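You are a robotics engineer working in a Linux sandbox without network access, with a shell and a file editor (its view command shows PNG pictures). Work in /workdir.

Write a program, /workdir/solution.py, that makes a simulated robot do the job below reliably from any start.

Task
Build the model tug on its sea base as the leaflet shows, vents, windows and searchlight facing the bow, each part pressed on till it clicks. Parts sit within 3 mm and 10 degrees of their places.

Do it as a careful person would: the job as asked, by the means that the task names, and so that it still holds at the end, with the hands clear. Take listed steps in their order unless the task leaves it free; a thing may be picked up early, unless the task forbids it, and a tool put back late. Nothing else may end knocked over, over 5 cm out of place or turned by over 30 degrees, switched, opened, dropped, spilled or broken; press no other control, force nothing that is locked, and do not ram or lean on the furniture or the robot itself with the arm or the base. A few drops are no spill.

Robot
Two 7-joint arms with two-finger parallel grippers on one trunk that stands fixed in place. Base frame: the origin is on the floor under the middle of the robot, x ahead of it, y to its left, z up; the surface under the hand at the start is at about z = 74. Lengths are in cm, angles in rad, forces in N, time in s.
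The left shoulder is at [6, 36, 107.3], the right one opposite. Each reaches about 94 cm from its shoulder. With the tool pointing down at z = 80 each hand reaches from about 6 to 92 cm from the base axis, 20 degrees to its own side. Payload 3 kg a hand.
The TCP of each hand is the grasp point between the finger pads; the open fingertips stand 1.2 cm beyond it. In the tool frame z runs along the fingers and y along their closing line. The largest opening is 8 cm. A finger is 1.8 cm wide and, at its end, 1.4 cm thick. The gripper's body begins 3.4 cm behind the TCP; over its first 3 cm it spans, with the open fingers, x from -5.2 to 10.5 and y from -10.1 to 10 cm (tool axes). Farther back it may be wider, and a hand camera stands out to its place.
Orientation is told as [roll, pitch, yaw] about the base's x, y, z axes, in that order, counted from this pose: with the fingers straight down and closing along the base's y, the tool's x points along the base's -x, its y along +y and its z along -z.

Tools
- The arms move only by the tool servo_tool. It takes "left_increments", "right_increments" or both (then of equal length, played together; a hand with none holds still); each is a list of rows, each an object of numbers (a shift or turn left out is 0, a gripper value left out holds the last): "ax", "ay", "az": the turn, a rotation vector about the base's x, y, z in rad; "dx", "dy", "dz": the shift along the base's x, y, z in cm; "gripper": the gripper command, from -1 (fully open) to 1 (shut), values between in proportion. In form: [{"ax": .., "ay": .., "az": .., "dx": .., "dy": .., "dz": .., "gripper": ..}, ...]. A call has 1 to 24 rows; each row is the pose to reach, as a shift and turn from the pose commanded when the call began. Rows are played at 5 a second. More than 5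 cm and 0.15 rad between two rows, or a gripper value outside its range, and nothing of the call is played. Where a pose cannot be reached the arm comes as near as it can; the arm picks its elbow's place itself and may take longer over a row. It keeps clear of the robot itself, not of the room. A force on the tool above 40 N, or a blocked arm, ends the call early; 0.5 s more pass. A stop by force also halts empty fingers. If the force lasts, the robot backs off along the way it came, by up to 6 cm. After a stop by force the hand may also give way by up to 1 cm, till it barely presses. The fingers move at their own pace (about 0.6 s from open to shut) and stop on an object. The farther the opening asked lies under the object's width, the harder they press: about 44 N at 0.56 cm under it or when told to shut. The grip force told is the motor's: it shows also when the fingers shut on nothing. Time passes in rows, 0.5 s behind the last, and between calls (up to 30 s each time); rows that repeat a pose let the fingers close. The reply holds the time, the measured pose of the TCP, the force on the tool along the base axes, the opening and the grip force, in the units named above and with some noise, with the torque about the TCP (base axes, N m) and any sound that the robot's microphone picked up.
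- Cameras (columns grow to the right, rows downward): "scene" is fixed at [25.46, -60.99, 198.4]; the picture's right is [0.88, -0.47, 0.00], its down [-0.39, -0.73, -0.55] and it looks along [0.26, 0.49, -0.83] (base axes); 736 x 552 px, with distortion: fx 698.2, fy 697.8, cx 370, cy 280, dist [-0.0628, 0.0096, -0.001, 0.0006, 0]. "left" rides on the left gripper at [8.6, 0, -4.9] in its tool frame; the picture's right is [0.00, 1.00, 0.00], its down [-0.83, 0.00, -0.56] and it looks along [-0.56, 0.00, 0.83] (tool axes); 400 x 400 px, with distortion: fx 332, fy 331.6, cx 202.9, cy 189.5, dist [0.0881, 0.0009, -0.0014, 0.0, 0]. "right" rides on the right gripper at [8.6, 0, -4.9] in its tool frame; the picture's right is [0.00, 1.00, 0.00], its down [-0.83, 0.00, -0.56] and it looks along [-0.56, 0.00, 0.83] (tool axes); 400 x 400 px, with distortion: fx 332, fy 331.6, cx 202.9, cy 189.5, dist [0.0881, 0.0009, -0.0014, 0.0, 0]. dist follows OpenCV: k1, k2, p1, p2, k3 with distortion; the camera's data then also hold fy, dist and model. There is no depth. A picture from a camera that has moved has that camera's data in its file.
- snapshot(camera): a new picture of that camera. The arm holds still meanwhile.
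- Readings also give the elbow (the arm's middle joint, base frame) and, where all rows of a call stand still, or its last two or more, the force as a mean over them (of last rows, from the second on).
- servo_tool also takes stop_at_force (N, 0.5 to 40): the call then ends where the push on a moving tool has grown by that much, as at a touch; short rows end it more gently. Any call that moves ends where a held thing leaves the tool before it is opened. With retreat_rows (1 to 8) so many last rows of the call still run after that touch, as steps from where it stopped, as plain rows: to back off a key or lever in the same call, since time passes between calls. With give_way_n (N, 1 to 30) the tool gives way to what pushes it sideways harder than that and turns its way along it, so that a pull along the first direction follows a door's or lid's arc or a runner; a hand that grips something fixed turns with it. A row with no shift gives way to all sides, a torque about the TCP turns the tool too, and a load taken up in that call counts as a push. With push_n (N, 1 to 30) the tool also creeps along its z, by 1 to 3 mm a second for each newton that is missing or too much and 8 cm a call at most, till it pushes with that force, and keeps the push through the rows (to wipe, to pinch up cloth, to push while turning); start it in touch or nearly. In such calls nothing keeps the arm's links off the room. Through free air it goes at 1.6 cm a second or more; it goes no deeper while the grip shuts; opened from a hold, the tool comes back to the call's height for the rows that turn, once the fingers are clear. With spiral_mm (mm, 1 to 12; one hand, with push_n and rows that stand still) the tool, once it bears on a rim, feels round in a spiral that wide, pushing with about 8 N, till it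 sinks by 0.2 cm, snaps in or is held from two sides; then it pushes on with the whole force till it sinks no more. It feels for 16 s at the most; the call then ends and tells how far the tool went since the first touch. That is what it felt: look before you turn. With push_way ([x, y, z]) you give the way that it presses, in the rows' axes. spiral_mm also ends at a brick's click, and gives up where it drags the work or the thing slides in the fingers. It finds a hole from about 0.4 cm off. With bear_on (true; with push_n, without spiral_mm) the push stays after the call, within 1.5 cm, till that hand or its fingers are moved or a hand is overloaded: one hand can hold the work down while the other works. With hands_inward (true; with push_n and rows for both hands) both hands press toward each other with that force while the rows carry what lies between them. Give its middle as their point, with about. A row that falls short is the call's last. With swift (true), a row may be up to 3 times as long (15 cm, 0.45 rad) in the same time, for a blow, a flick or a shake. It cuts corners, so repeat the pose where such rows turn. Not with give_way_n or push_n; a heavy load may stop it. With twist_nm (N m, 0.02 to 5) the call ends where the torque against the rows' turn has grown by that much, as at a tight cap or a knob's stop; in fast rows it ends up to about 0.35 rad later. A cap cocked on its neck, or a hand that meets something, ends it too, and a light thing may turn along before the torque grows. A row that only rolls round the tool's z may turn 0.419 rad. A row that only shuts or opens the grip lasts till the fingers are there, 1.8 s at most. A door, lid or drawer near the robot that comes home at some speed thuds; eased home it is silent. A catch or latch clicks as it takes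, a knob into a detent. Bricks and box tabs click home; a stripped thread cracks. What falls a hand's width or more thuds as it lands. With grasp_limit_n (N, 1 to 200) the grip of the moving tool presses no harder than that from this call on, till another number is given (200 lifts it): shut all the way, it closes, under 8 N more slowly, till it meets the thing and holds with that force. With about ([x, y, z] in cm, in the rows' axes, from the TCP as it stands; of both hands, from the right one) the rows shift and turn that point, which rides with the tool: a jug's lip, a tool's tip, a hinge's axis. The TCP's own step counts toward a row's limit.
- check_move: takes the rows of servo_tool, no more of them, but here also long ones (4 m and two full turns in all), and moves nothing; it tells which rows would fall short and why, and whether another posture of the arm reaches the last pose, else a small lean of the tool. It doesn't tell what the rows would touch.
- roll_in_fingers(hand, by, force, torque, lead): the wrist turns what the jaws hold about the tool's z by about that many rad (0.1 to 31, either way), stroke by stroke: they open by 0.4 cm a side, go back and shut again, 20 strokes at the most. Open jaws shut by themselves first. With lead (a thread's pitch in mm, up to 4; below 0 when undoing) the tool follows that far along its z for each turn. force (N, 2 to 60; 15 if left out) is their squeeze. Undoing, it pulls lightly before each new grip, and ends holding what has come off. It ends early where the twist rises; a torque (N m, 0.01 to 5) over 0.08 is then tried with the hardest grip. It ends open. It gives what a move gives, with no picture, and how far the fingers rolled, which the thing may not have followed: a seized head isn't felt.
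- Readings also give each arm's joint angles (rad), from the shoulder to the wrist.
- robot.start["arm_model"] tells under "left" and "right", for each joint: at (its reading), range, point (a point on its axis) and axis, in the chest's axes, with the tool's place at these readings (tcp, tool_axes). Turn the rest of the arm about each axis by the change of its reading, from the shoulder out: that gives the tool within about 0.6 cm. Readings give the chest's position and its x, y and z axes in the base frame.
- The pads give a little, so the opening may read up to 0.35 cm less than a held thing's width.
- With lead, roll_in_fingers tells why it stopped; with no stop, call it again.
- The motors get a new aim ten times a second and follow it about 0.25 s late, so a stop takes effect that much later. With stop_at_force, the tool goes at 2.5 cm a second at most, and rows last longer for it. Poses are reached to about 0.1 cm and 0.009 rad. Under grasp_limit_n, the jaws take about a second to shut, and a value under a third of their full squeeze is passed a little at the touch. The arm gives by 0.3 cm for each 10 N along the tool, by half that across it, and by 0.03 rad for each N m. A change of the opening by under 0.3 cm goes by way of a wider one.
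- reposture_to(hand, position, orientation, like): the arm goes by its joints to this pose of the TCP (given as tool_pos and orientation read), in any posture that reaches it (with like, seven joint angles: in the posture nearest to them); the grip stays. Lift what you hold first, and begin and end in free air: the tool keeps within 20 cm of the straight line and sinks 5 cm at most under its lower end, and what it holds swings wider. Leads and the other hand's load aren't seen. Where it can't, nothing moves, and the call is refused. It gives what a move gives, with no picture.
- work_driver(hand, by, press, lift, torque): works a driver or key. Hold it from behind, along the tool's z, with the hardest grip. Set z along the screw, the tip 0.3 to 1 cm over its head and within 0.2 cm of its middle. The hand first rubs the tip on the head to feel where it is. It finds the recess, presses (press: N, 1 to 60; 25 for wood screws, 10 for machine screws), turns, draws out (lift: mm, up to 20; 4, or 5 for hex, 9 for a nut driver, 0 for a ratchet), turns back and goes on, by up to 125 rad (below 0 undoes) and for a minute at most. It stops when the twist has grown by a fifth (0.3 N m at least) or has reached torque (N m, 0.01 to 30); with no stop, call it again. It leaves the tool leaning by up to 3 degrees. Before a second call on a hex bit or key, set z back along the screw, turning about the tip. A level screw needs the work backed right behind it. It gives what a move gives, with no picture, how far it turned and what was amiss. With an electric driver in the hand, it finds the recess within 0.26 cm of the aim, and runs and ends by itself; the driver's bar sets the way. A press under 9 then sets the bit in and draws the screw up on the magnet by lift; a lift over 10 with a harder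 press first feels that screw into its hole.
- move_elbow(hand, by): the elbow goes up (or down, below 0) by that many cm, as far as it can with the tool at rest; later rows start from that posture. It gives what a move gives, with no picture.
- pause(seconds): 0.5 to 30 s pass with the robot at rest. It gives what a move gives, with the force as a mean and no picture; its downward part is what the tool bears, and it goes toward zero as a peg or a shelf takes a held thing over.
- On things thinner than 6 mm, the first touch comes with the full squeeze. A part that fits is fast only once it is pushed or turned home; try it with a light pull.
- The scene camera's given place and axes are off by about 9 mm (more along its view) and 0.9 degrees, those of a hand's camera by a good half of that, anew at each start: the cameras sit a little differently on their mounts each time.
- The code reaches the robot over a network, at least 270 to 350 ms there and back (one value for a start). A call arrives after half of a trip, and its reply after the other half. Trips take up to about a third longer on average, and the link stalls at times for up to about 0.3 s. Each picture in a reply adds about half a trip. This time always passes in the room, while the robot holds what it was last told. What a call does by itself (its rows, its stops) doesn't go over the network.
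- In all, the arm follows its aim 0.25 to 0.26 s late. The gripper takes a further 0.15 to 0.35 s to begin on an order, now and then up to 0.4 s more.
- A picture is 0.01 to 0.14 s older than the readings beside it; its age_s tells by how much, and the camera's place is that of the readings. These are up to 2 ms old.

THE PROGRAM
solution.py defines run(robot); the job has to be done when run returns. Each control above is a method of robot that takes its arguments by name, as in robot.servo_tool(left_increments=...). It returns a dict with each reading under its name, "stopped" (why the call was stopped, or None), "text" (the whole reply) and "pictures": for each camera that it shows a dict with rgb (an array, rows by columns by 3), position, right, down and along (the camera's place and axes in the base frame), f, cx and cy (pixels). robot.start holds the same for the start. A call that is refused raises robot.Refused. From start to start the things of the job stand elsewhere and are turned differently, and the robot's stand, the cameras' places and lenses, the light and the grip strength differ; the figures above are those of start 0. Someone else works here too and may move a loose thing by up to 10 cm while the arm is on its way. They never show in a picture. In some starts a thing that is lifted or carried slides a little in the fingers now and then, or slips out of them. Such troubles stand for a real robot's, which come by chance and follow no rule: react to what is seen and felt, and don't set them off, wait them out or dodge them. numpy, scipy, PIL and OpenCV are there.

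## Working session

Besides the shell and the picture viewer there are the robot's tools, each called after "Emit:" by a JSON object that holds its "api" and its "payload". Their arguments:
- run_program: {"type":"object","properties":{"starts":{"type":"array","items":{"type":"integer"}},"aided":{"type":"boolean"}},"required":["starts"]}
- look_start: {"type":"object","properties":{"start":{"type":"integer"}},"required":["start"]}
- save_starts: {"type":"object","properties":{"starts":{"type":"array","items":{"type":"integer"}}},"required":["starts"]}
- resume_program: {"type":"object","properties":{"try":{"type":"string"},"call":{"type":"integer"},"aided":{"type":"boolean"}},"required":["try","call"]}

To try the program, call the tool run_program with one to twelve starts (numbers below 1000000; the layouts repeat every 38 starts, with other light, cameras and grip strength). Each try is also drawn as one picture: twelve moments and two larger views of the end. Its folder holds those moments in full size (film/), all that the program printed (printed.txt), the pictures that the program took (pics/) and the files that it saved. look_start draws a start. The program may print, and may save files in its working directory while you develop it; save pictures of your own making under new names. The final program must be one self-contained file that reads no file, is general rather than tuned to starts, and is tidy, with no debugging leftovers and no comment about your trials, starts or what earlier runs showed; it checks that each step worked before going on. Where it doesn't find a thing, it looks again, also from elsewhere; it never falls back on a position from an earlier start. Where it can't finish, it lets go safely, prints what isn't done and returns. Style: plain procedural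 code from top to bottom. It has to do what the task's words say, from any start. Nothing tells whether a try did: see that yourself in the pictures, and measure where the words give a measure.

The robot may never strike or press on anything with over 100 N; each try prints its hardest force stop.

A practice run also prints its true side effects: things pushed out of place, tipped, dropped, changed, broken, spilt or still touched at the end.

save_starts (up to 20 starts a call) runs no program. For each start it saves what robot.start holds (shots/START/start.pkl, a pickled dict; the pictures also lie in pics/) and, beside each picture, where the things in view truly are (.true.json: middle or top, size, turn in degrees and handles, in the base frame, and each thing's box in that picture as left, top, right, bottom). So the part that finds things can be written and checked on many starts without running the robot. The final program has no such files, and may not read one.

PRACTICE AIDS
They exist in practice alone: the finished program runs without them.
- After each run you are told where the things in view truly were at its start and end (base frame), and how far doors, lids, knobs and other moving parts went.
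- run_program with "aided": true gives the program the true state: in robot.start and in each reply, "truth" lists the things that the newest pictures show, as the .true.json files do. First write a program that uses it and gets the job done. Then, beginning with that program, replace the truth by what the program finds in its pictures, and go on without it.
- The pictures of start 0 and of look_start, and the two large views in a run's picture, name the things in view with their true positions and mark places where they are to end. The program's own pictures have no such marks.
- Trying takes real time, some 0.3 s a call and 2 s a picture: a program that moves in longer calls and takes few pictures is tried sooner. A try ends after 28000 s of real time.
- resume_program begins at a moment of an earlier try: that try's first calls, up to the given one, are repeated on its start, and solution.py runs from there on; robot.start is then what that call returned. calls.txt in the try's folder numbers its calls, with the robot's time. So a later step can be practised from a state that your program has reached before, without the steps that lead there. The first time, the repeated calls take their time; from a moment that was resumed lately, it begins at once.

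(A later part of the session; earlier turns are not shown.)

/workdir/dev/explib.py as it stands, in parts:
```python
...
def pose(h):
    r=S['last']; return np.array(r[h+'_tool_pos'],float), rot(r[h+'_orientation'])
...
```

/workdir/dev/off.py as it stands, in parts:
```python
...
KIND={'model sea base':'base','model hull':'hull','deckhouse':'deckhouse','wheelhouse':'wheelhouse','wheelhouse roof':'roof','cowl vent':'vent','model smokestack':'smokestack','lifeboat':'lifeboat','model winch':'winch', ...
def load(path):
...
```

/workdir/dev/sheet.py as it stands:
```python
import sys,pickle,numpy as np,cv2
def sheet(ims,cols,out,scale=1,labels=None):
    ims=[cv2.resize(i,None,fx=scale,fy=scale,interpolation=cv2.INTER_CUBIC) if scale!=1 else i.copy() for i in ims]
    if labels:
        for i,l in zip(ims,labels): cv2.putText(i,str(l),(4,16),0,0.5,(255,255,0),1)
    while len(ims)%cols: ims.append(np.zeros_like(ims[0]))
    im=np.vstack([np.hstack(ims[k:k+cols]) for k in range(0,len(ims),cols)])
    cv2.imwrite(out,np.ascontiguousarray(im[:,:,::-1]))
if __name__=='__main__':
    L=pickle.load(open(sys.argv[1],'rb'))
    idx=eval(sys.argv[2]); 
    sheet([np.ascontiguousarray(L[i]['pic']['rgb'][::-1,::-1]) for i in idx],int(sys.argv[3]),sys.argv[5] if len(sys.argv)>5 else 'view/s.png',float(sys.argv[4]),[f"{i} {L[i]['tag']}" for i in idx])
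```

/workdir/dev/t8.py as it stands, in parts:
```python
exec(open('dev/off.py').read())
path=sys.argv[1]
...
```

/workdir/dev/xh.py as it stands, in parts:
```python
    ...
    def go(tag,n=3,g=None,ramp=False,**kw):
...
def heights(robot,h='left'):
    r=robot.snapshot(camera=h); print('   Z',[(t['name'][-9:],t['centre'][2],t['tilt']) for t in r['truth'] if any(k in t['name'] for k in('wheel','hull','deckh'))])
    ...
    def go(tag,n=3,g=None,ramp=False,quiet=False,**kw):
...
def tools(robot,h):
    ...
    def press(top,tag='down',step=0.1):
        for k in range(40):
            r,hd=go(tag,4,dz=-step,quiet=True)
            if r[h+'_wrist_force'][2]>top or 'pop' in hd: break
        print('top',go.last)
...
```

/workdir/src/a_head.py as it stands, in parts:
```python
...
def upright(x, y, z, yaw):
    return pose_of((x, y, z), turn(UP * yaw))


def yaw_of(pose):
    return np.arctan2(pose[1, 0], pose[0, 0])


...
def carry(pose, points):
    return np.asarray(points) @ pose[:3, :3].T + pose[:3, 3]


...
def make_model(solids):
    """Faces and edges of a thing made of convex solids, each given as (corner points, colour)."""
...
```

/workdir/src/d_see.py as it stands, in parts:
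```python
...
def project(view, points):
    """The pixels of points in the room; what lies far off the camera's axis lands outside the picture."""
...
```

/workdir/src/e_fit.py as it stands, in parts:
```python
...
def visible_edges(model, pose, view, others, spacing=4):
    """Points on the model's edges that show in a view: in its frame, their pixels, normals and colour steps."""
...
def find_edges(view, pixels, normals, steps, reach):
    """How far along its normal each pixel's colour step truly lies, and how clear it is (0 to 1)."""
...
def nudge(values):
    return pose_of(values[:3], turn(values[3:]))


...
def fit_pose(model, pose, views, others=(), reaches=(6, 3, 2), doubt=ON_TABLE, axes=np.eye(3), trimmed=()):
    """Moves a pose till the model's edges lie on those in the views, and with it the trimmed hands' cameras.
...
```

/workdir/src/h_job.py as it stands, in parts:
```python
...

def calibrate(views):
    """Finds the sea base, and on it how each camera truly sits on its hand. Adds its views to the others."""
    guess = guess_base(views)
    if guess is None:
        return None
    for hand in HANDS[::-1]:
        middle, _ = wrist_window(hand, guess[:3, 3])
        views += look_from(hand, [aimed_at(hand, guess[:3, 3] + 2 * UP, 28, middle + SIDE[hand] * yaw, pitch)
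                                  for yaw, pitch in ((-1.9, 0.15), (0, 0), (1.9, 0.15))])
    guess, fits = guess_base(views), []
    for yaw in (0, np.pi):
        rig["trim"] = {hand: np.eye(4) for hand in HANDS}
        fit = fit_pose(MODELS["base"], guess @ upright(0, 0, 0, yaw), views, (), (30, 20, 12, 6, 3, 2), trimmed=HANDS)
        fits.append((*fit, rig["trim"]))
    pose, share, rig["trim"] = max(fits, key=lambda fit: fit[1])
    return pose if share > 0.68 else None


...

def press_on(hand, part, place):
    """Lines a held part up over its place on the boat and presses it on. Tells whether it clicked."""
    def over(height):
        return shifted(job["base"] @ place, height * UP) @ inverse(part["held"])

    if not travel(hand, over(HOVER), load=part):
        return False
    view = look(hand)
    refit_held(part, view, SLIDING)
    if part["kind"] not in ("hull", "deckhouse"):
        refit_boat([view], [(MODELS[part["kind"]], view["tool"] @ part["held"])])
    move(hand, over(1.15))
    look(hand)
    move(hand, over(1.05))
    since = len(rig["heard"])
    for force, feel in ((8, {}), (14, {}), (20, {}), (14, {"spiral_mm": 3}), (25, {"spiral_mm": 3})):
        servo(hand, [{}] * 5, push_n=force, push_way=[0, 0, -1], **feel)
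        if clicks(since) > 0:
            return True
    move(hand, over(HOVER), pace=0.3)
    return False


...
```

Emit:
{"api": "resume_program", "payload": {"try": "010_start11", "call": 203}}

```text
start 11: the program ran to its end; ended at 782 s after 155 calls; force stops 0; side effects: wj tug house is still touched; picture: runs/017_start11/film.png
truly, at the start (base frame, cm): model sea base middle [62.2, 3.0, 75.6], turned -90.0 degrees; model hull middle [77.2, 3.5, 76.0], turned 92.0 degrees; deckhouse middle [72.7, 28.6, 75.5], turned -15.0 degrees; wheelhouse middle [47.2, 12.7, 75.5], turned -38.0 degrees; wheelhouse roof middle [49.6, 27.2, 75.1], turned 46.0 degrees; cowl vent middle [66.5, -33.2, 75.9], turned 147.0 degrees; cowl vent middle [48.6, 7.7, 75.9], turned 135.0 degrees; model smokestack middle [78.8, -13.3, 76.9], turned 119.0 degrees; lifeboat middle [49.5, -5.9, 74.6], turned -24.0 degrees; model winch middle [61.7, -18.3, 75.0], turned 103.0 degrees; model mast middle [57.4, -24.4, 78.8], turned 33.0 degrees; model buoy middle [56.6, 25.0, 75.9], turned -73.0 degrees; black-based power valve middle [70.1, -39.1, 79.6], turned -125.0 degrees; small green-based valve middle [64.1, -39.1, 77.5], turned -110.0 degrees; black-based power valve middle [76.5, -39.1, 79.6], turned -65.0 degrees; pointer knob middle [56.2, -40.0, 75.0], turned -55.0 degrees
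truly, at the end (base frame, cm): model sea base middle [62.2, 3.0, 75.6], turned -90.0 degrees; model hull middle [63.4, 3.0, 78.4], turned -90.0 degrees; deckhouse middle [63.4, 3.0, 81.0], turned -90.0 degrees; wheelhouse middle [63.4, -2.0, 83.2], turned -90.0 degrees; wheelhouse roof middle [49.6, 27.2, 75.1], turned 46.0 degrees; cowl vent middle [64.5, 5.2, 83.6], turned -90.0 degrees; cowl vent middle [62.4, 5.2, 83.6], turned -90.0 degrees; model smokestack middle [63.4, 2.0, 84.5], turned -90.0 degrees; lifeboat middle [63.4, 8.1, 82.3], turned 90.0 degrees; model winch middle [61.7, -18.3, 75.0], turned 103.0 degrees; model mast middle [57.4, -24.4, 78.8], turned 33.0 degrees; model buoy middle [56.6, 25.0, 75.9], turned -73.0 degrees; model leaflet middle [93.4, 3.0, 91.3], turned -90.0 degrees; pointer knob middle [56.2, -46.6, 75.0], turned -115.0 degrees; pointer knob middle [56.2, -40.0, 75.0], turned -55.0 degrees; pilot lens middle [56.2, -52.8, 75.1], turned 90.0 degrees
  prev stack z88.77 F[0.2 0.1 1.8] T[0.03 -0.01 -0.01]
stack z88.7 F[0.1 0.3 3.6] T[0.04 -0.02 0.02]  snap
top None
top vent z86.69 F[-0.1 -0.2 5.3] T[-0.03 0.04 0.01]
top vent2 z86.71 F[0.0 1.1 4.5] T[-0.03 -0.07 -0.02]
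top life z84.17 F[-1.1 1.7 6.7] T[0.07 -0.01 -0.02]
top W z85.99 F[-0.6 0.0 4.8] T[0.06 -0.03 -0.02]
  prev W hard z85.97 F[-0.5 2.3 8.4] T[0.04 0.01 0.01]
W hard z85.95 F[-2.3 1.8 9.5] T[0.06 0.06 0.02]  pop
top None
top life z84.2 F[-0.1 0.9 5.0] T[0.05 -0.02 0.02]
top stack z88.7 F[0.1 1.0 3.4] T[0.01 -0.02 -0.01]
top vent z86.66 F[-0.7 1.1 3.5] T[-0.02 0.07 -0.02]
top vent2 z86.68 F[-1.7 1.6 4.7] T[-0.01 -0.04 0.0]
top life z84.16 F[-1.4 -0.1 3.8] T[0.06 0.03 -0.06]
top W z85.97 F[-1.3 -1.6 4.1] T[0.0 0.04 0.02]
top hull z81.16 F[-0.7 0.0 3.2] T[-0.01 0.03 0.0]
shut z82.28 F[-0.3 0.8 -0.4] T[-0.01 -0.01 0.0]
```

```bash
cd /workdir
cat > dev/t9.py <<'EOF'
exec(open('dev/off.py').read())
path=sys.argv[1]; D=pickle.load(open(path,'rb')); L,T=load(path)
def truth_of(v,kind,pose):
    ts=[t for t in v['truth'] if KIND.get(t['name'])==kind]
    m=carry(pose,MODELS[kind]['middle']); return min(ts,key=lambda t:np.linalg.norm(m-t['centre']))
def report():
    E={h:[] for h in HANDS}
    for i,v in enumerate(L):
        st=v['state']; ps=[p for p in st['loose'] if p['held'] is not None]
        if v['tag'] in('pick_up','press_on') and ps and ps[0]['kind'] not in('hull','deckhouse') and L[i-1]['tag']==v['tag']=='pick_up':
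            p=ps[0]; k=p['kind']; pv=L[i-1]
            loose=[q for q in pv['state']['loose'] if q['kind']==k and q['pose'] is not None]
            q=min(loose,key=lambda q:np.linalg.norm(q['pose'][:2,3]-v['tool'][:2,3]))
            po,sh=fit_pose(MODELS[k],q['pose'],[pv],(),(6,3,2,2))
            t=truth_of(pv,k,po); e0=(carry(po,MODELS[k]['middle'])-t['centre'])@pv['tool'][:3,:3]
            po,sh=fit_pose(MODELS[k],v['tool']@p['held'],[v],(),(6,3,2,2),(0.3,0.3,0.3,0.001,0.001,0.03),v['tool'][:3,:3])
            t=truth_of(v,k,po); e1=(carry(po,MODELS[k]['middle'])-t['centre'])@v['tool'][:3,:3]
            po,sh=fit_pose(MODELS[k],v['tool']@p['held'],[v],(),(6,3,2,2),(0.3,0.3,0.001,0.001,0.001,0.03))
            e2=(carry(po,MODELS[k]['middle'])-t['centre'])@v['tool'][:3,:3]
            print(v['hand'],k.ljust(10),'table',e0.round(2),'free',e1.round(2),'zfixed',e2.round(2)); E[v['hand']].append(np.r_[e0,e1,e2])
    for h in HANDS: print(h,np.mean(E[h],0).round(2))
print(rig['trim']['left'][:3,3],rig['trim']['right'][:3,3]); report()
cal=[v for v in L if v['tag'] in('survey','calibrate')]
near_=[v for i,v in enumerate(L) if v['tag']=='press_on' and i<56 and v['state']['built']>=2]
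base=L[19]['state']['base']
import copy
# joint fit with the boat as it was in each view
def fit_all(views,pose):
    for it in range(3):
        found=[]
        for v in views:
            m=v.setdefault('model',make_model(v['state']['solids'])); ps=[p for p in v['state']['loose'] if p['held'] is not None]
            oth=[(MODELS[p['kind']],v['tool']@p['held']) for p in ps]
            local,px,n,st=visible_edges(m,pose,v,oth)
            if len(local): o,c=find_edges(v,px,n,st,2); found.append((v,local,px+o[:,None]*n,n,c))
        tr=dict(rig['trim'])
        def res(x):
            rig['trim']={h:tr[h]@nudge(x[3+6*i:9+6*i]*[1,1,1,.01,.01,.01]) for i,h in enumerate(HANDS)}
            p=pose@upright(x[0],x[1],0,x[2]*.01)
            return np.concatenate([((project(v,carry(p,l))-g)*n).sum(1)*np.sqrt(c) for v,l,g,n,c in found])
        r=least_squares(res,np.zeros(15),loss='cauchy',f_scale=0.5); res(r.x); pose=pose@upright(r.x[0],r.x[1],0,r.x[2]*.01)
    return pose
b=fit_all(cal+near_,base); print(b[:3,3],np.degrees(yaw_of(b)),rig['trim']['left'][:3,3],rig['trim']['right'][:3,3]); report()
EOF
OPENBLAS_NUM_THREADS=1 python3 dev/t9.py runs/010_start11/log.pkl
```

```text
[-0.097 -0.297  0.618] [ 0.452 -0.064 -1.207]
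right vent       table [-0.04 -0.1  -0.06] free [-0.03 -0.09 -0.14] zfixed [-0.05 -0.09 -0.12]
left vent       table [ 0.01 -0.02 -0.02] free [-0.03 -0.08  0.03] zfixed [-0.08 -0.08  0.07]
left lifeboat   table [-0.11 -0.04 -0.06] free [-0.08 -0.08 -0.02] zfixed [-0.13 -0.08  0.01]
right smokestack table [-0.11  0.1  -0.01] free [-0.2   0.11 -0.  ] zfixed [-0.2   0.11  0.  ]
left wheelhouse table [-0.02 -0.01 -0.06] free [-0.15  0.11  0.05] zfixed [-0.08  0.08 -0.  ]
left roof       table [-0.03  0.03 -0.02] free [-0.11  0.04  0.03] zfixed [-0.13  0.05  0.04]
right mast       table [-0.02 -0.12 -0.05] free [-0.07 -0.08  0.05] zfixed [-0.07 -0.08  0.05]
left winch      table [-0.01  0.03 -0.02] free [-0.17  0.02  0.11] zfixed [-0.08  0.01  0.04]
left buoy       table [0.   0.02 0.01] free [ 0.06 -0.01 -0.01] zfixed [-0.04 -0.    0.06]
left buoy       table [-0.06  0.01  0.01] free [ 0.08  0.06 -0.06] zfixed [-0.06  0.07  0.04]
left buoy       table [-0.02  0.02 -0.  ] free [ 0.03 -0.02 -0.02] zfixed [-0.   -0.02 -0.  ]
left [-0.03  0.01 -0.02 -0.05  0.01  0.01 -0.07  0.    0.03]
right [-0.06 -0.04 -0.04 -0.1  -0.02 -0.03 -0.11 -0.02 -0.02]
[62.222  3.025 74.   ] -89.88491581536849 [-0.053 -0.314  0.648] [ 0.568 -0.138 -1.098]
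right vent       table [-0.01 -0.02 -0.03] free [-0.03 -0.   -0.04] zfixed [ 0.02 -0.04 -0.06]
left vent       table [ 0.03  0.01 -0.02] free [-0.03 -0.04  0.05] zfixed [-0.05 -0.04  0.07]
left lifeboat   table [-0.08 -0.   -0.06] free [-0.08 -0.04  0.01] zfixed [-0.08 -0.04  0.01]
right smokestack table [-0.05  0.19 -0.01] free [-0.21  0.21  0.11] zfixed [-0.07  0.25  0.  ]
left wheelhouse table [ 0.01  0.03 -0.06] free [ 0.    0.1  -0.05] zfixed [-0.08  0.09 -0.  ]
left roof       table [-0.01  0.06 -0.02] free [-0.1   0.08  0.04] zfixed [-0.09  0.09  0.04]
right mast       table [-0.   -0.04 -0.05] free [ 0.01 -0.32  0.01] zfixed [-0.03 -0.32  0.05]
left winch      table [ 0.01  0.06 -0.02] free [-0.07  0.05  0.06] zfixed [-0.04  0.03  0.04]
left buoy       table [0.02 0.05 0.01] free [0.06 0.04 0.02] zfixed [0.   0.04 0.06]
left buoy       table [-0.04  0.04  0.01] free [ 0.07  0.11 -0.03] zfixed [-0.02  0.11  0.04]
left buoy       table [-0.01  0.04  0.01] free [0.03 0.02 0.  ] zfixed [0.01 0.02 0.01]
left [-0.01  0.04 -0.02 -0.01  0.04  0.01 -0.04  0.04  0.03]
right [-0.02  0.04 -0.03 -0.08 -0.04  0.03 -0.03 -0.04 -0.  ]
```

```bash
cd /workdir && cat dev/xh.py - > solution.py <<'EOF'
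def run(robot):
    h='right'; go,press,touch=tools(robot,h)
    go('push',5,push_n=8); heights(robot,h)
    r=robot.pause(seconds=1); print([l for l in r['text'].split('\n') if 'heard' in l])
    def z(): 
        r=robot.snapshot(camera=h); print([t['foot_top_z'] for t in r['truth'] if 'stack' in t['name']],[l for l in r['text'].split('\n') if 'heard' in l])
    z(); go('open',g=0.15); z(); go('up',6,dz=3,ramp=True); z(); go('shut',g=1); go('down',dz=-0.5); go('tip',6,push_n=3); z();  go('tip',6,push_n=5); z(); go('tip',6,push_n=8); go('up',6,dz=1,ramp=True); z()
EOF
```

```text
(no output)
```

Emit:
{"api": "resume_program", "payload": {"try": "010_start11", "call": 181, "aided": true}}

```text
start 11: the program ran to its end; ended at 498 s after 17 calls; force stops 0; side effects: none; picture: runs/018_start11/film.png
truly, at the start (base frame, cm): model sea base middle [62.2, 3.0, 75.6], turned -90.0 degrees; model hull middle [77.2, 3.5, 76.0], turned 92.0 degrees; deckhouse middle [72.7, 28.6, 75.5], turned -15.0 degrees; wheelhouse middle [47.2, 12.7, 75.5], turned -38.0 degrees; wheelhouse roof middle [49.6, 27.2, 75.1], turned 46.0 degrees; cowl vent middle [66.5, -33.2, 75.9], turned 147.0 degrees; cowl vent middle [48.6, 7.7, 75.9], turned 135.0 degrees; model smokestack middle [78.8, -13.3, 76.9], turned 119.0 degrees; lifeboat middle [49.5, -5.9, 74.6], turned -24.0 degrees; model winch middle [61.7, -18.3, 75.0], turned 103.0 degrees; model mast middle [57.4, -24.4, 78.8], turned 33.0 degrees; model buoy middle [56.6, 25.0, 75.9], turned -73.0 degrees; black-based power valve middle [70.1, -39.1, 79.6], turned -125.0 degrees; small green-based valve middle [64.1, -39.1, 77.5], turned -110.0 degrees; black-based power valve middle [76.5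, -39.1, 79.6], turned -65.0 degrees; pointer knob middle [56.2, -40.0, 75.0], turned -55.0 degrees
truly, at the end (base frame, cm): model sea base middle [62.2, 3.0, 75.6], turned -90.0 degrees; model hull middle [63.4, 3.0, 78.4], turned -90.0 degrees; deckhouse middle [63.4, 3.0, 81.0], turned -90.0 degrees; wheelhouse middle [47.2, 12.7, 75.5], turned -38.0 degrees; wheelhouse roof middle [49.6, 27.2, 75.1], turned 46.0 degrees; cowl vent middle [64.4, 5.2, 83.6], turned -90.0 degrees; cowl vent middle [62.3, 5.2, 83.6], turned -90.0 degrees; model smokestack middle [63.4, 2.0, 84.6], turned -90.0 degrees; lifeboat middle [63.4, 8.1, 82.3], turned 90.0 degrees; model mast middle [57.4, -24.4, 78.8], turned 33.0 degrees; model buoy middle [56.6, 25.0, 75.9], turned -73.0 degrees; model leaflet middle [93.4, 3.0, 91.3], turned -90.0 degrees; red speaker capsule middle [48.8, 50.0, 74.8], turned -90.0 degrees; radio module middle [48.5, 58.5, 74.6], turned -110.0 degrees; baffle ring middle [59.0, 51.0, 74.8], turned -90.0 degrees; headband cushion middle [47.9, 70.0, 75.3], turned -84.0 degrees
push z86.83 F[-4.7 0.9 3.9] T[0.04 0.12 -0.02]  snap
   Z [('odel hull', 78.4, 0), ('deckhouse', 81.0, 0), ('heelhouse', 75.5, 0), ('ouse roof', 75.1, 0)]
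[]
[[81.6, 87.5]] []
open z86.83 F[0.9 0.0 -0.1] T[-0.02 -0.01 -0.01] 
[[81.7, 87.5]] []
up z89.79 F[-0.1 -0.2 -0.4] T[-0.06 0.01 0.07] 
[[81.7, 87.5]] []
shut z89.78 F[0.7 -0.1 0.2] T[0.0 0.02 0.0] 
down z89.31 F[-0.1 0.9 0.1] T[-0.01 0.01 0.01] 
tip z88.72 F[0.7 0.3 1.8] T[0.01 -0.04 0.01] 
[[81.7, 87.5]] []
tip z88.71 F[-2.2 -1.4 5.7] T[-0.06 -0.06 -0.05] 
[[81.7, 87.5]] []
tip z88.71 F[-3.3 -1.8 7.7] T[-0.06 0.02 -0.02] 
up z89.27 F[0.1 -0.2 0.5] T[0.01 0.02 0.01] 
[[81.7, 87.5]] []
```

```bash
cd /workdir && ls && cat build.sh && wc -l src/*.py dev/*.py
```

```text
build.sh
dev
pics
runs
shots
solution.py
src
start0
tmp_others.png
view
#!/bin/bash
# build.sh [dev]: joins src/*.py into solution.py; with "dev" the logging tail is added
cd /workdir; cat src/*.py > solution.py; [ "$1" = dev ] && cat dev/tail.py >> solution.py; python3 -c "exec(open('solution.py').read())" && wc -l solution.py
   135 src/a_head.py
    95 src/b_parts.py
   116 src/c_arm.py
    54 src/d_see.py
   116 src/e_fit.py
   210 src/f_room.py
   144 src/g_plan.py
   307 src/h_job.py
    64 dev/cal0.py
     6 dev/crops.py
    15 dev/e1.py
    27 dev/e2.py
    50 dev/e3.py
    59 dev/e4.py
    67 dev/e5.py
    97 dev/e6.py
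    80 dev/explib.py
    88 dev/fitm.py
    13 dev/kin0.py
    25 dev/off.py
    17 dev/ortho.py
    13 dev/overview.py
    64 dev/pmodels.py
    44 dev/s1.py
    12 dev/sheet.py
     9 dev/t0.py
    20 dev/t1.py
    27 dev/t2.py
    14 dev/t3.py
    21 dev/t4.py
    17 dev/t5.py
    19 dev/t6.py
     9 dev/t7.py
    18 dev/t8.py
    43 dev/t9.py
    84 dev/tail.py
    27 dev/x1.py
    44 dev/xh.py
  2270 total
```

```bash
cd /workdir && cat src/a_head.py src/b_parts.py
```

```text
"""Builds the model steam tug on its sea base, in the leaflet's order."""
from itertools import product

import cv2
import numpy as np
from scipy.optimize import least_squares
from scipy.spatial import ConvexHull, cKDTree
from scipy.spatial.transform import Rotation

# Lengths are in cm, angles in rad, forces in N. A pose is a 4 x 4 matrix.
TABLE_Z = 74.0
UP = np.array([0.0, 0.0, 1.0])
TOOL_DOWN = np.diag([-1.0, 1.0, -1.0])


# ---------------------------------------------------------------- poses

def pose_of(position=(0, 0, 0), rotation=np.eye(3)):
    pose = np.eye(4)
    pose[:3, :3], pose[:3, 3] = rotation, position
    return pose


def turn(vector):
    return cv2.Rodrigues(np.asarray(vector, float))[0]


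def turn_vector(rotation):
    return Rotation.from_matrix(rotation[:3, :3]).as_rotvec()


def upright(x, y, z, yaw):
    return pose_of((x, y, z), turn(UP * yaw))


def yaw_of(pose):
    return np.arctan2(pose[1, 0], pose[0, 0])


def tilt_of(pose):
    return np.arccos(np.clip(pose[2, 2], -1, 1))


def wrap(angle):
    return (angle + np.pi) % (2 * np.pi) - np.pi


def inverse(pose):
    return pose_of(-pose[:3, :3].T @ pose[:3, 3], pose[:3, :3].T)


def carry(pose, points):
    return np.asarray(points) @ pose[:3, :3].T + pose[:3, 3]


def shifted(pose, shift):
    return pose_of(pose[:3, 3] + shift, pose[:3, :3])


def unit(vectors):
    return vectors / (np.linalg.norm(vectors, axis=-1, keepdims=True) + 1e-12)


# ---------------------------------------------------------------- shapes

def block(x0, x1, y0, y1, z0, z1):
    return np.array([(x, y, z) for x in (x0, x1) for y in (y0, y1) for z in (z0, z1)], float)


def lathe(profile, axis=2, centre=(0, 0, 0), sides=20):
    """A round body from (place along the axis, radius) pairs."""
    angles = (np.arange(sides) + 0.5) * 2 * np.pi / sides
    rings = [np.c_[r * np.cos(angles), r * np.sin(angles), np.full(sides, h)] for h, r in profile]
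    return np.roll(np.vstack(rings), axis + 1, axis=1) + centre


def loft(outline, levels):
    """A body from half an outline and (height, length scale, width scale) levels."""
    ring = np.vstack([outline, np.array(outline) * (1, -1)])
    return np.vstack([np.c_[ring * (sx, sy), np.full(len(ring), z)] for z, sx, sy in levels])


def peg(x, y, z, length, width, height, bevel=0.13, slope=0.25):
    body = block(-length / 2, length / 2, -width / 2, width / 2, 0, height - slope)
    top = block(bevel - length / 2, length / 2 - bevel, bevel - width / 2, width / 2 - bevel, height, height)
    return np.vstack([body, top[::2]]) + (x, y, z)


def make_model(solids):
    """Faces and edges of a thing made of convex solids, each given as (corner points, colour)."""
    planes, first, colours, edges, corners = [], [], [], [], []
    for points, colour in solids:
        hull = ConvexHull(points)
        alike = np.abs(hull.equations[:, None] - hull.equations[None]).max(2) < 1e-4
        kept, face = np.unique(alike.argmax(1), return_inverse=True)
        face = face + len(planes)
        for i, neighbours in enumerate(hull.neighbors):
            for k, j in enumerate(neighbours):
                if face[i] < face[j]:
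                    edges.append([*(np.delete(hull.simplices[i], k) + len(corners)), face[i], face[j]])
        first.append(len(planes))
        planes.extend(hull.equations[kept])
        colours.extend([colour] * len(kept))
        corners.extend(points)
    corners = np.array(corners)
    low, high = corners.min(0), corners.max(0)
    return dict(planes=np.array(planes), first=np.array(first), last=np.r_[first[1:], len(planes)],
                colours=np.array(colours, float), edges=np.array(edges), corners=corners,
                bounds=np.array([[p.min(0), p.max(0)] for p, _ in solids]),
                middle=(low + high) / 2, radius=np.linalg.norm(high - low) / 2, low=low, high=high)


def cast(model, pose, origin, rays):
    """How far each ray runs till it meets the model, and the face that it meets (-1: none)."""
    start, way = carry(inverse(pose), origin), rays @ pose[:3, :3]
    way = np.where(np.abs(way) < 1e-9, 1e-9, way)
    depth, face = np.full(len(rays), np.inf), np.full(len(rays), -1)
    offset = model["middle"] - start
    near = np.flatnonzero(offset @ offset - (way @ offset) ** 2 < model["radius"] ** 2)
    if len(near) == 0:
        return depth, face
    crossings = (model["bounds"] - start)[None] / way[near, None, None]
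    in_box = crossings.min(2).max(2) <= crossings.max(2).min(2)
    for k in np.flatnonzero(in_box.any(0)):
        chosen = near[in_box[:, k]]
        planes = model["planes"][model["first"][k]:model["last"][k]]
        slope = way[chosen] @ planes[:, :3].T
        slope[np.abs(slope) < 1e-9] = 1e-9
        reach = -(planes[:, :3] @ start + planes[:, 3]) / slope
        entries = np.where(slope < 0, reach, -np.inf)
        enter, leave = entries.max(1), np.where(slope > 0, reach, np.inf).min(1)
        hit = (enter < leave) & (enter > 0) & (enter < depth[chosen])
        depth[chosen[hit]] = enter[hit]
        face[chosen[hit]] = entries.argmax(1)[hit] + model["first"][k]
    return depth, face


# ---------------------------------------------------------------- the kit
# A part's origin is the middle of its underside and its x points to the bow. Colours are multiples of the table's.

WHITE, GREY, BLACK = (2.0, 1.9, 1.7), (1.6, 1.52, 1.38), (0.35, 0.35, 0.35)
BRASS, WOOD, DARK_WOOD = (1.8, 1.48, 0.82), (1.1, 0.72, 0.5), (0.45, 0.37, 0.33)
RED, YELLOW, GREEN = (1.6, 0.55, 0.48), (2.0, 1.52, 0.5), (0.42, 0.72, 0.5)
PINE, GLASS, SEA = (1.3, 0.92, 0.6), (1.5, 1.65, 1.65), (0.7, 1.15, 1.25)
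UNKNOWN = (np.nan, np.nan, np.nan)

SEA_OUTLINE = [(-15.86, 3.7), (-15.42, 5.15), (-14.3, 6.19), (-12.94, 6.65), (11.08, 6.65), (12.73, 6.36),
               (14.63, 5.09), (15.61, 3.26), (15.84, 1.67)]
HULL_OUTLINE = [(-12.95, 0), (-12.5, 0.8), (-11.7, 1.45), (-10, 2.1), (-8, 2.5), (-5, 2.72), (0, 2.78), (3, 2.7),
                (5.5, 2.5), (8, 2.03), (10.5, 1.17), (12.95, 0)]
BOAT_OUTLINE = [(-1.73, 0), (-1.2, 0.47), (-0.6, 0.75), (0, 0.8), (0.6, 0.75), (1.2, 0.47), (1.73, 0)]

SOLIDS = {
    "base": [(loft(SEA_OUTLINE, [(0, 1.038, 1.086), (1.73, 1.038, 1.086)]), DARK_WOOD),
             (loft(SEA_OUTLINE, [(1.73, 1, 1), (2.4, 1, 1)]), SEA),
             (block(-3.5, 3.5, -7.3, -7, 0.34, 1.5), BRASS),
             (peg(-5, 1.2, 2.4, 4.0, 1.38, 0.9), GREY), (peg(5.5, 1.2, 2.4, 1.16, 1.38, 0.9), GREY),
             (peg(9.2, -4.3, 2.4, 0.78, 0.78, 0.7), GREY)],
    "hull": [(loft(HULL_OUTLINE, [(0, 0.95, 0.92), (0.74, 0.962, 0.94)]), (0.75, 0.32, 0.28)),
             (loft(HULL_OUTLINE, [(0.74, 0.962, 0.94), (2.5, 0.992, 0.987)]), GREEN),
             (loft(HULL_OUTLINE, [(2.5, 0.992, 0.987), (2.9, 0.998, 0.997)]), GREY),
             (loft(HULL_OUTLINE, [(2.9, 0.998, 0.997), (3.0, 1, 1)]), GREEN),
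             (loft(HULL_OUTLINE, [(2.9, 0.97, 0.9), (3.01, 0.97, 0.9)]), (1.15, 0.95, 0.72)),
             (peg(-9.8, 0, 3, 0.84, 1.26, 0.5), GREY), (peg(-3.5, 0, 3, 2.85, 1.25, 0.7), GREY),
             (peg(4.2, 0, 3, 1.03, 1.25, 0.7), GREY), (peg(9.1, 0, 3, 0.62, 0.62, 0.9), GREY)],
    "deckhouse": [(block(-6.85, 6.85, -1.77, 1.77, 0, 2.2), WHITE), (block(4, 5, -1.79, 1.79, 0.12, 1.86), WOOD),
                  *[(lathe([(-1.79, 0.33), (1.79, 0.33)], 1, (x, 0, 1.25), 10), BLACK) for x in (-5.2, -3, -0.8, 1.4)],
                  (peg(-5.1, 0, 2.2, 1.18, 0.43, 0.55), GREY), (peg(1, 0, 2.2, 0.89, 0.89, 0.87), GREY),
                  *[(peg(-2.2, y, 2.2, 0.39, 0.39, 0.68), GREY) for y in (-1.05, 1.05)],
                  (peg(4.7, 0, 2.2, 1.37, 0.98, 0.57), GREY)],
    "vent": [(lathe([(0, 0.69), (0.18, 0.69)]), WHITE), (lathe([(0.18, 0.56), (3.09, 0.56)]), WHITE),
             (lathe([(-0.66, 0.19), (-0.4, 0.55), (0, 0.71), (0.66, 0.75)], 0, (0, 0, 3.09)), WHITE),
             (lathe([(0.56, 0.63), (0.68, 0.63)], 0, (0, 0, 3.09)), RED)],
    "lifeboat": [(loft(BOAT_OUTLINE, [(0, 0.82, 0.86), (1.29, 1, 1)]), (1.9, 1.0, 0.5)),
                 *[(block(x - 0.07, x + 0.07, -0.75, 0.75, 1.25, 1.33), WHITE) for x in (-0.6, 0.6)]],
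    "smokestack": [(lathe([(0, 1.24), (0.3, 1.24)]), YELLOW), (lathe([(0.3, 1.1), (4.6, 1.1)]), YELLOW),
                   (lathe([(3.58, 1.12), (4.09, 1.12)]), RED), (lathe([(4.6, 1.13), (5.83, 1.13)]), BLACK)],
    "wheelhouse": [(block(-1.57, 1.57, -1.67, 1.67, 0, 2.6), WOOD),
                   (block(0.1, 1.3, -1.69, 1.69, 1.29, 2.3), GLASS),
                   *[(block(1.4, 1.59, y - 0.4, y + 0.4, 1.29, 2.3), GLASS) for y in (-1.05, 0, 1.05)],
                   (peg(0, 0, 2.6, 1.18, 0.77, 0.52), GREY)],
    "roof": [(block(-1.9, 1.9, -1.96, 1.96, 0, 0.92), (1.18, 1.18, 1.14)),
             (lathe([(0.92, 0.15), (1.76, 0.15)], 2, (0.8, 0, 0), 8), BRASS),
             (lathe([(0.31, 0.49), (1.28, 0.49)], 0, (0, 0, 1.76)), BRASS),
             (lathe([(1.28, 0.38), (1.33, 0.38)], 0, (0, 0, 1.76)), WHITE)],
    "mast": [(block(-0.73, 0.73, -0.73, 0.73, 0, 1.73), PINE), (lathe([(1.73, 0.36), (9.19, 0.23)], sides=12), PINE),
             (lathe([(9.19, 0.29), (9.7, 0.29)], sides=12), BRASS),
             (lathe([(-1.71, 0.155), (1.71, 0.155)], 1, (0, 0, 7.38), 8), PINE)],
    "winch": [(block(-0.99, 0.99, -1.28, 1.28, 0, 0.74), BLACK),
              *[(block(-0.78, 0.78, y * 1.07, y * 1.29, 0.74, 2.05), BLACK) for y in (-1, 1)],
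              (lathe([(-1.07, 0.59), (1.07, 0.59)], 1, (0, 0, 1.42)), BRASS)],
    "buoy": [(lathe([(0, 1.15), (1.2, 1.15)]), RED), (lathe([(1.2, 0.8), (3.19, 0.27)]), RED),
             (lathe([(3.19, 0.39), (3.77, 0.39)], sides=12), WHITE)],
    "leaflet": [(block(0, 21, -21.8, 21.8, 0, 4), (0.7, 0.5, 0.36)),
                (np.array([(x, y, z) for x, z in ((0.5, 4.4), (0.6, 4), (19.7, 4), (19.7, 30.6)) for y in (-21, 21)]),
                 GREY)],
}
MODELS = {kind: make_model(solids) for kind, solids in SOLIDS.items()}

# The leaflet's steps: the part's name, its kind and its seat in the sea base's frame.
STEPS = [("hull", "hull", (0, 1.2, 2.4)),
         ("deckhouse", "deckhouse", (0, 1.2, 5.4)),
         ("port vent", "vent", (-2.2, 2.25, 7.6)),
         ("starboard vent", "vent", (-2.2, 0.15, 7.6)),
         ("lifeboat", "lifeboat", (-5.1, 1.2, 7.6)),
         ("smokestack", "smokestack", (1, 1.2, 7.6)),
         ("wheelhouse", "wheelhouse", (5, 1.2, 7.6)),
         ("roof", "roof", (5, 1.2, 10.2)),
         ("mast", "mast", (9.1, 1.2, 5.4)),
         ("winch", "winch", (-9.8, 1.2, 5.4)),
         ("buoy", "buoy", (9.2, -4.3, 2.4))]
# How many turns of a part fit its peg alike. The round ones have a square socket underneath.
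SYMMETRY = {"lifeboat": 2, "mast": 2, "winch": 2, "smokestack": 4, "buoy": 4}
ROUND = ("smokestack", "buoy")
# The quarter turns after which a part looks nearly the same.
LOOKALIKES = {"hull": (0, 2), "deckhouse": (0, 2), "vent": (0, 1, 2, 3), "wheelhouse": (0, 1, 2, 3),
              "roof": (0, 1, 2, 3), "mast": (0, 1), "winch": (0, 1)}
# Ways to hold a standing part: the fingers' closing line (degrees from the bow), the TCP's x and z, the part's width
# there, the height of what lies under the fingertips, and how much less the grip is liked.
GRIPS = {"hull": [(90, 0, 2.3, 5.6, 0, 0), (0, -3.5, 4.3, 2.85, 3.0, 0.5)],
         "deckhouse": [*[(90, x, 1.6, 3.55, 0, 0.4 * abs(x)) for x in (0, -2, 2, -4, 4)], (0, 1, 3.5, 0.89, 2.2, 2.5)],
         "vent": [(0, 0, 3.1, 1.35, 0, 0), (90, 0, 3.1, 1.4, 0, 1),
                  *[(angle, 0, 3.1, 1.7, 0, 5) for angle in (30, 60, 120, 150)]],
         "lifeboat": [(90, 0, 1.45, 1.55, 0, 0), (0, 0, 1.45, 3.4, 0, 2)],
         "smokestack": [(angle, 0, 5.1, 2.25, 0, 0) for angle in range(0, 180, 15)],
         "wheelhouse": [(90, 0, 2.0, 3.35, 0, 0), (0, 0, 2.0, 3.15, 0, 1)],
         "roof": [(90, 0, 1.35, 3.92, 0, 0), (0, 0, 1.35, 3.8, 0, 1)],
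         "mast": [(0, 0, 7.4, 0.5, 0, 0), (90, 0, 9.0, 0.5, 0, 2)],
         "winch": [(90, 0, 1.6, 2.57, 0, 0), (0, 0, 1.5, 1.9, 0, 1.5)],
         "buoy": [(angle, 0, 1.35, 2.3, 0, 0) for angle in range(0, 180, 15)]}
```

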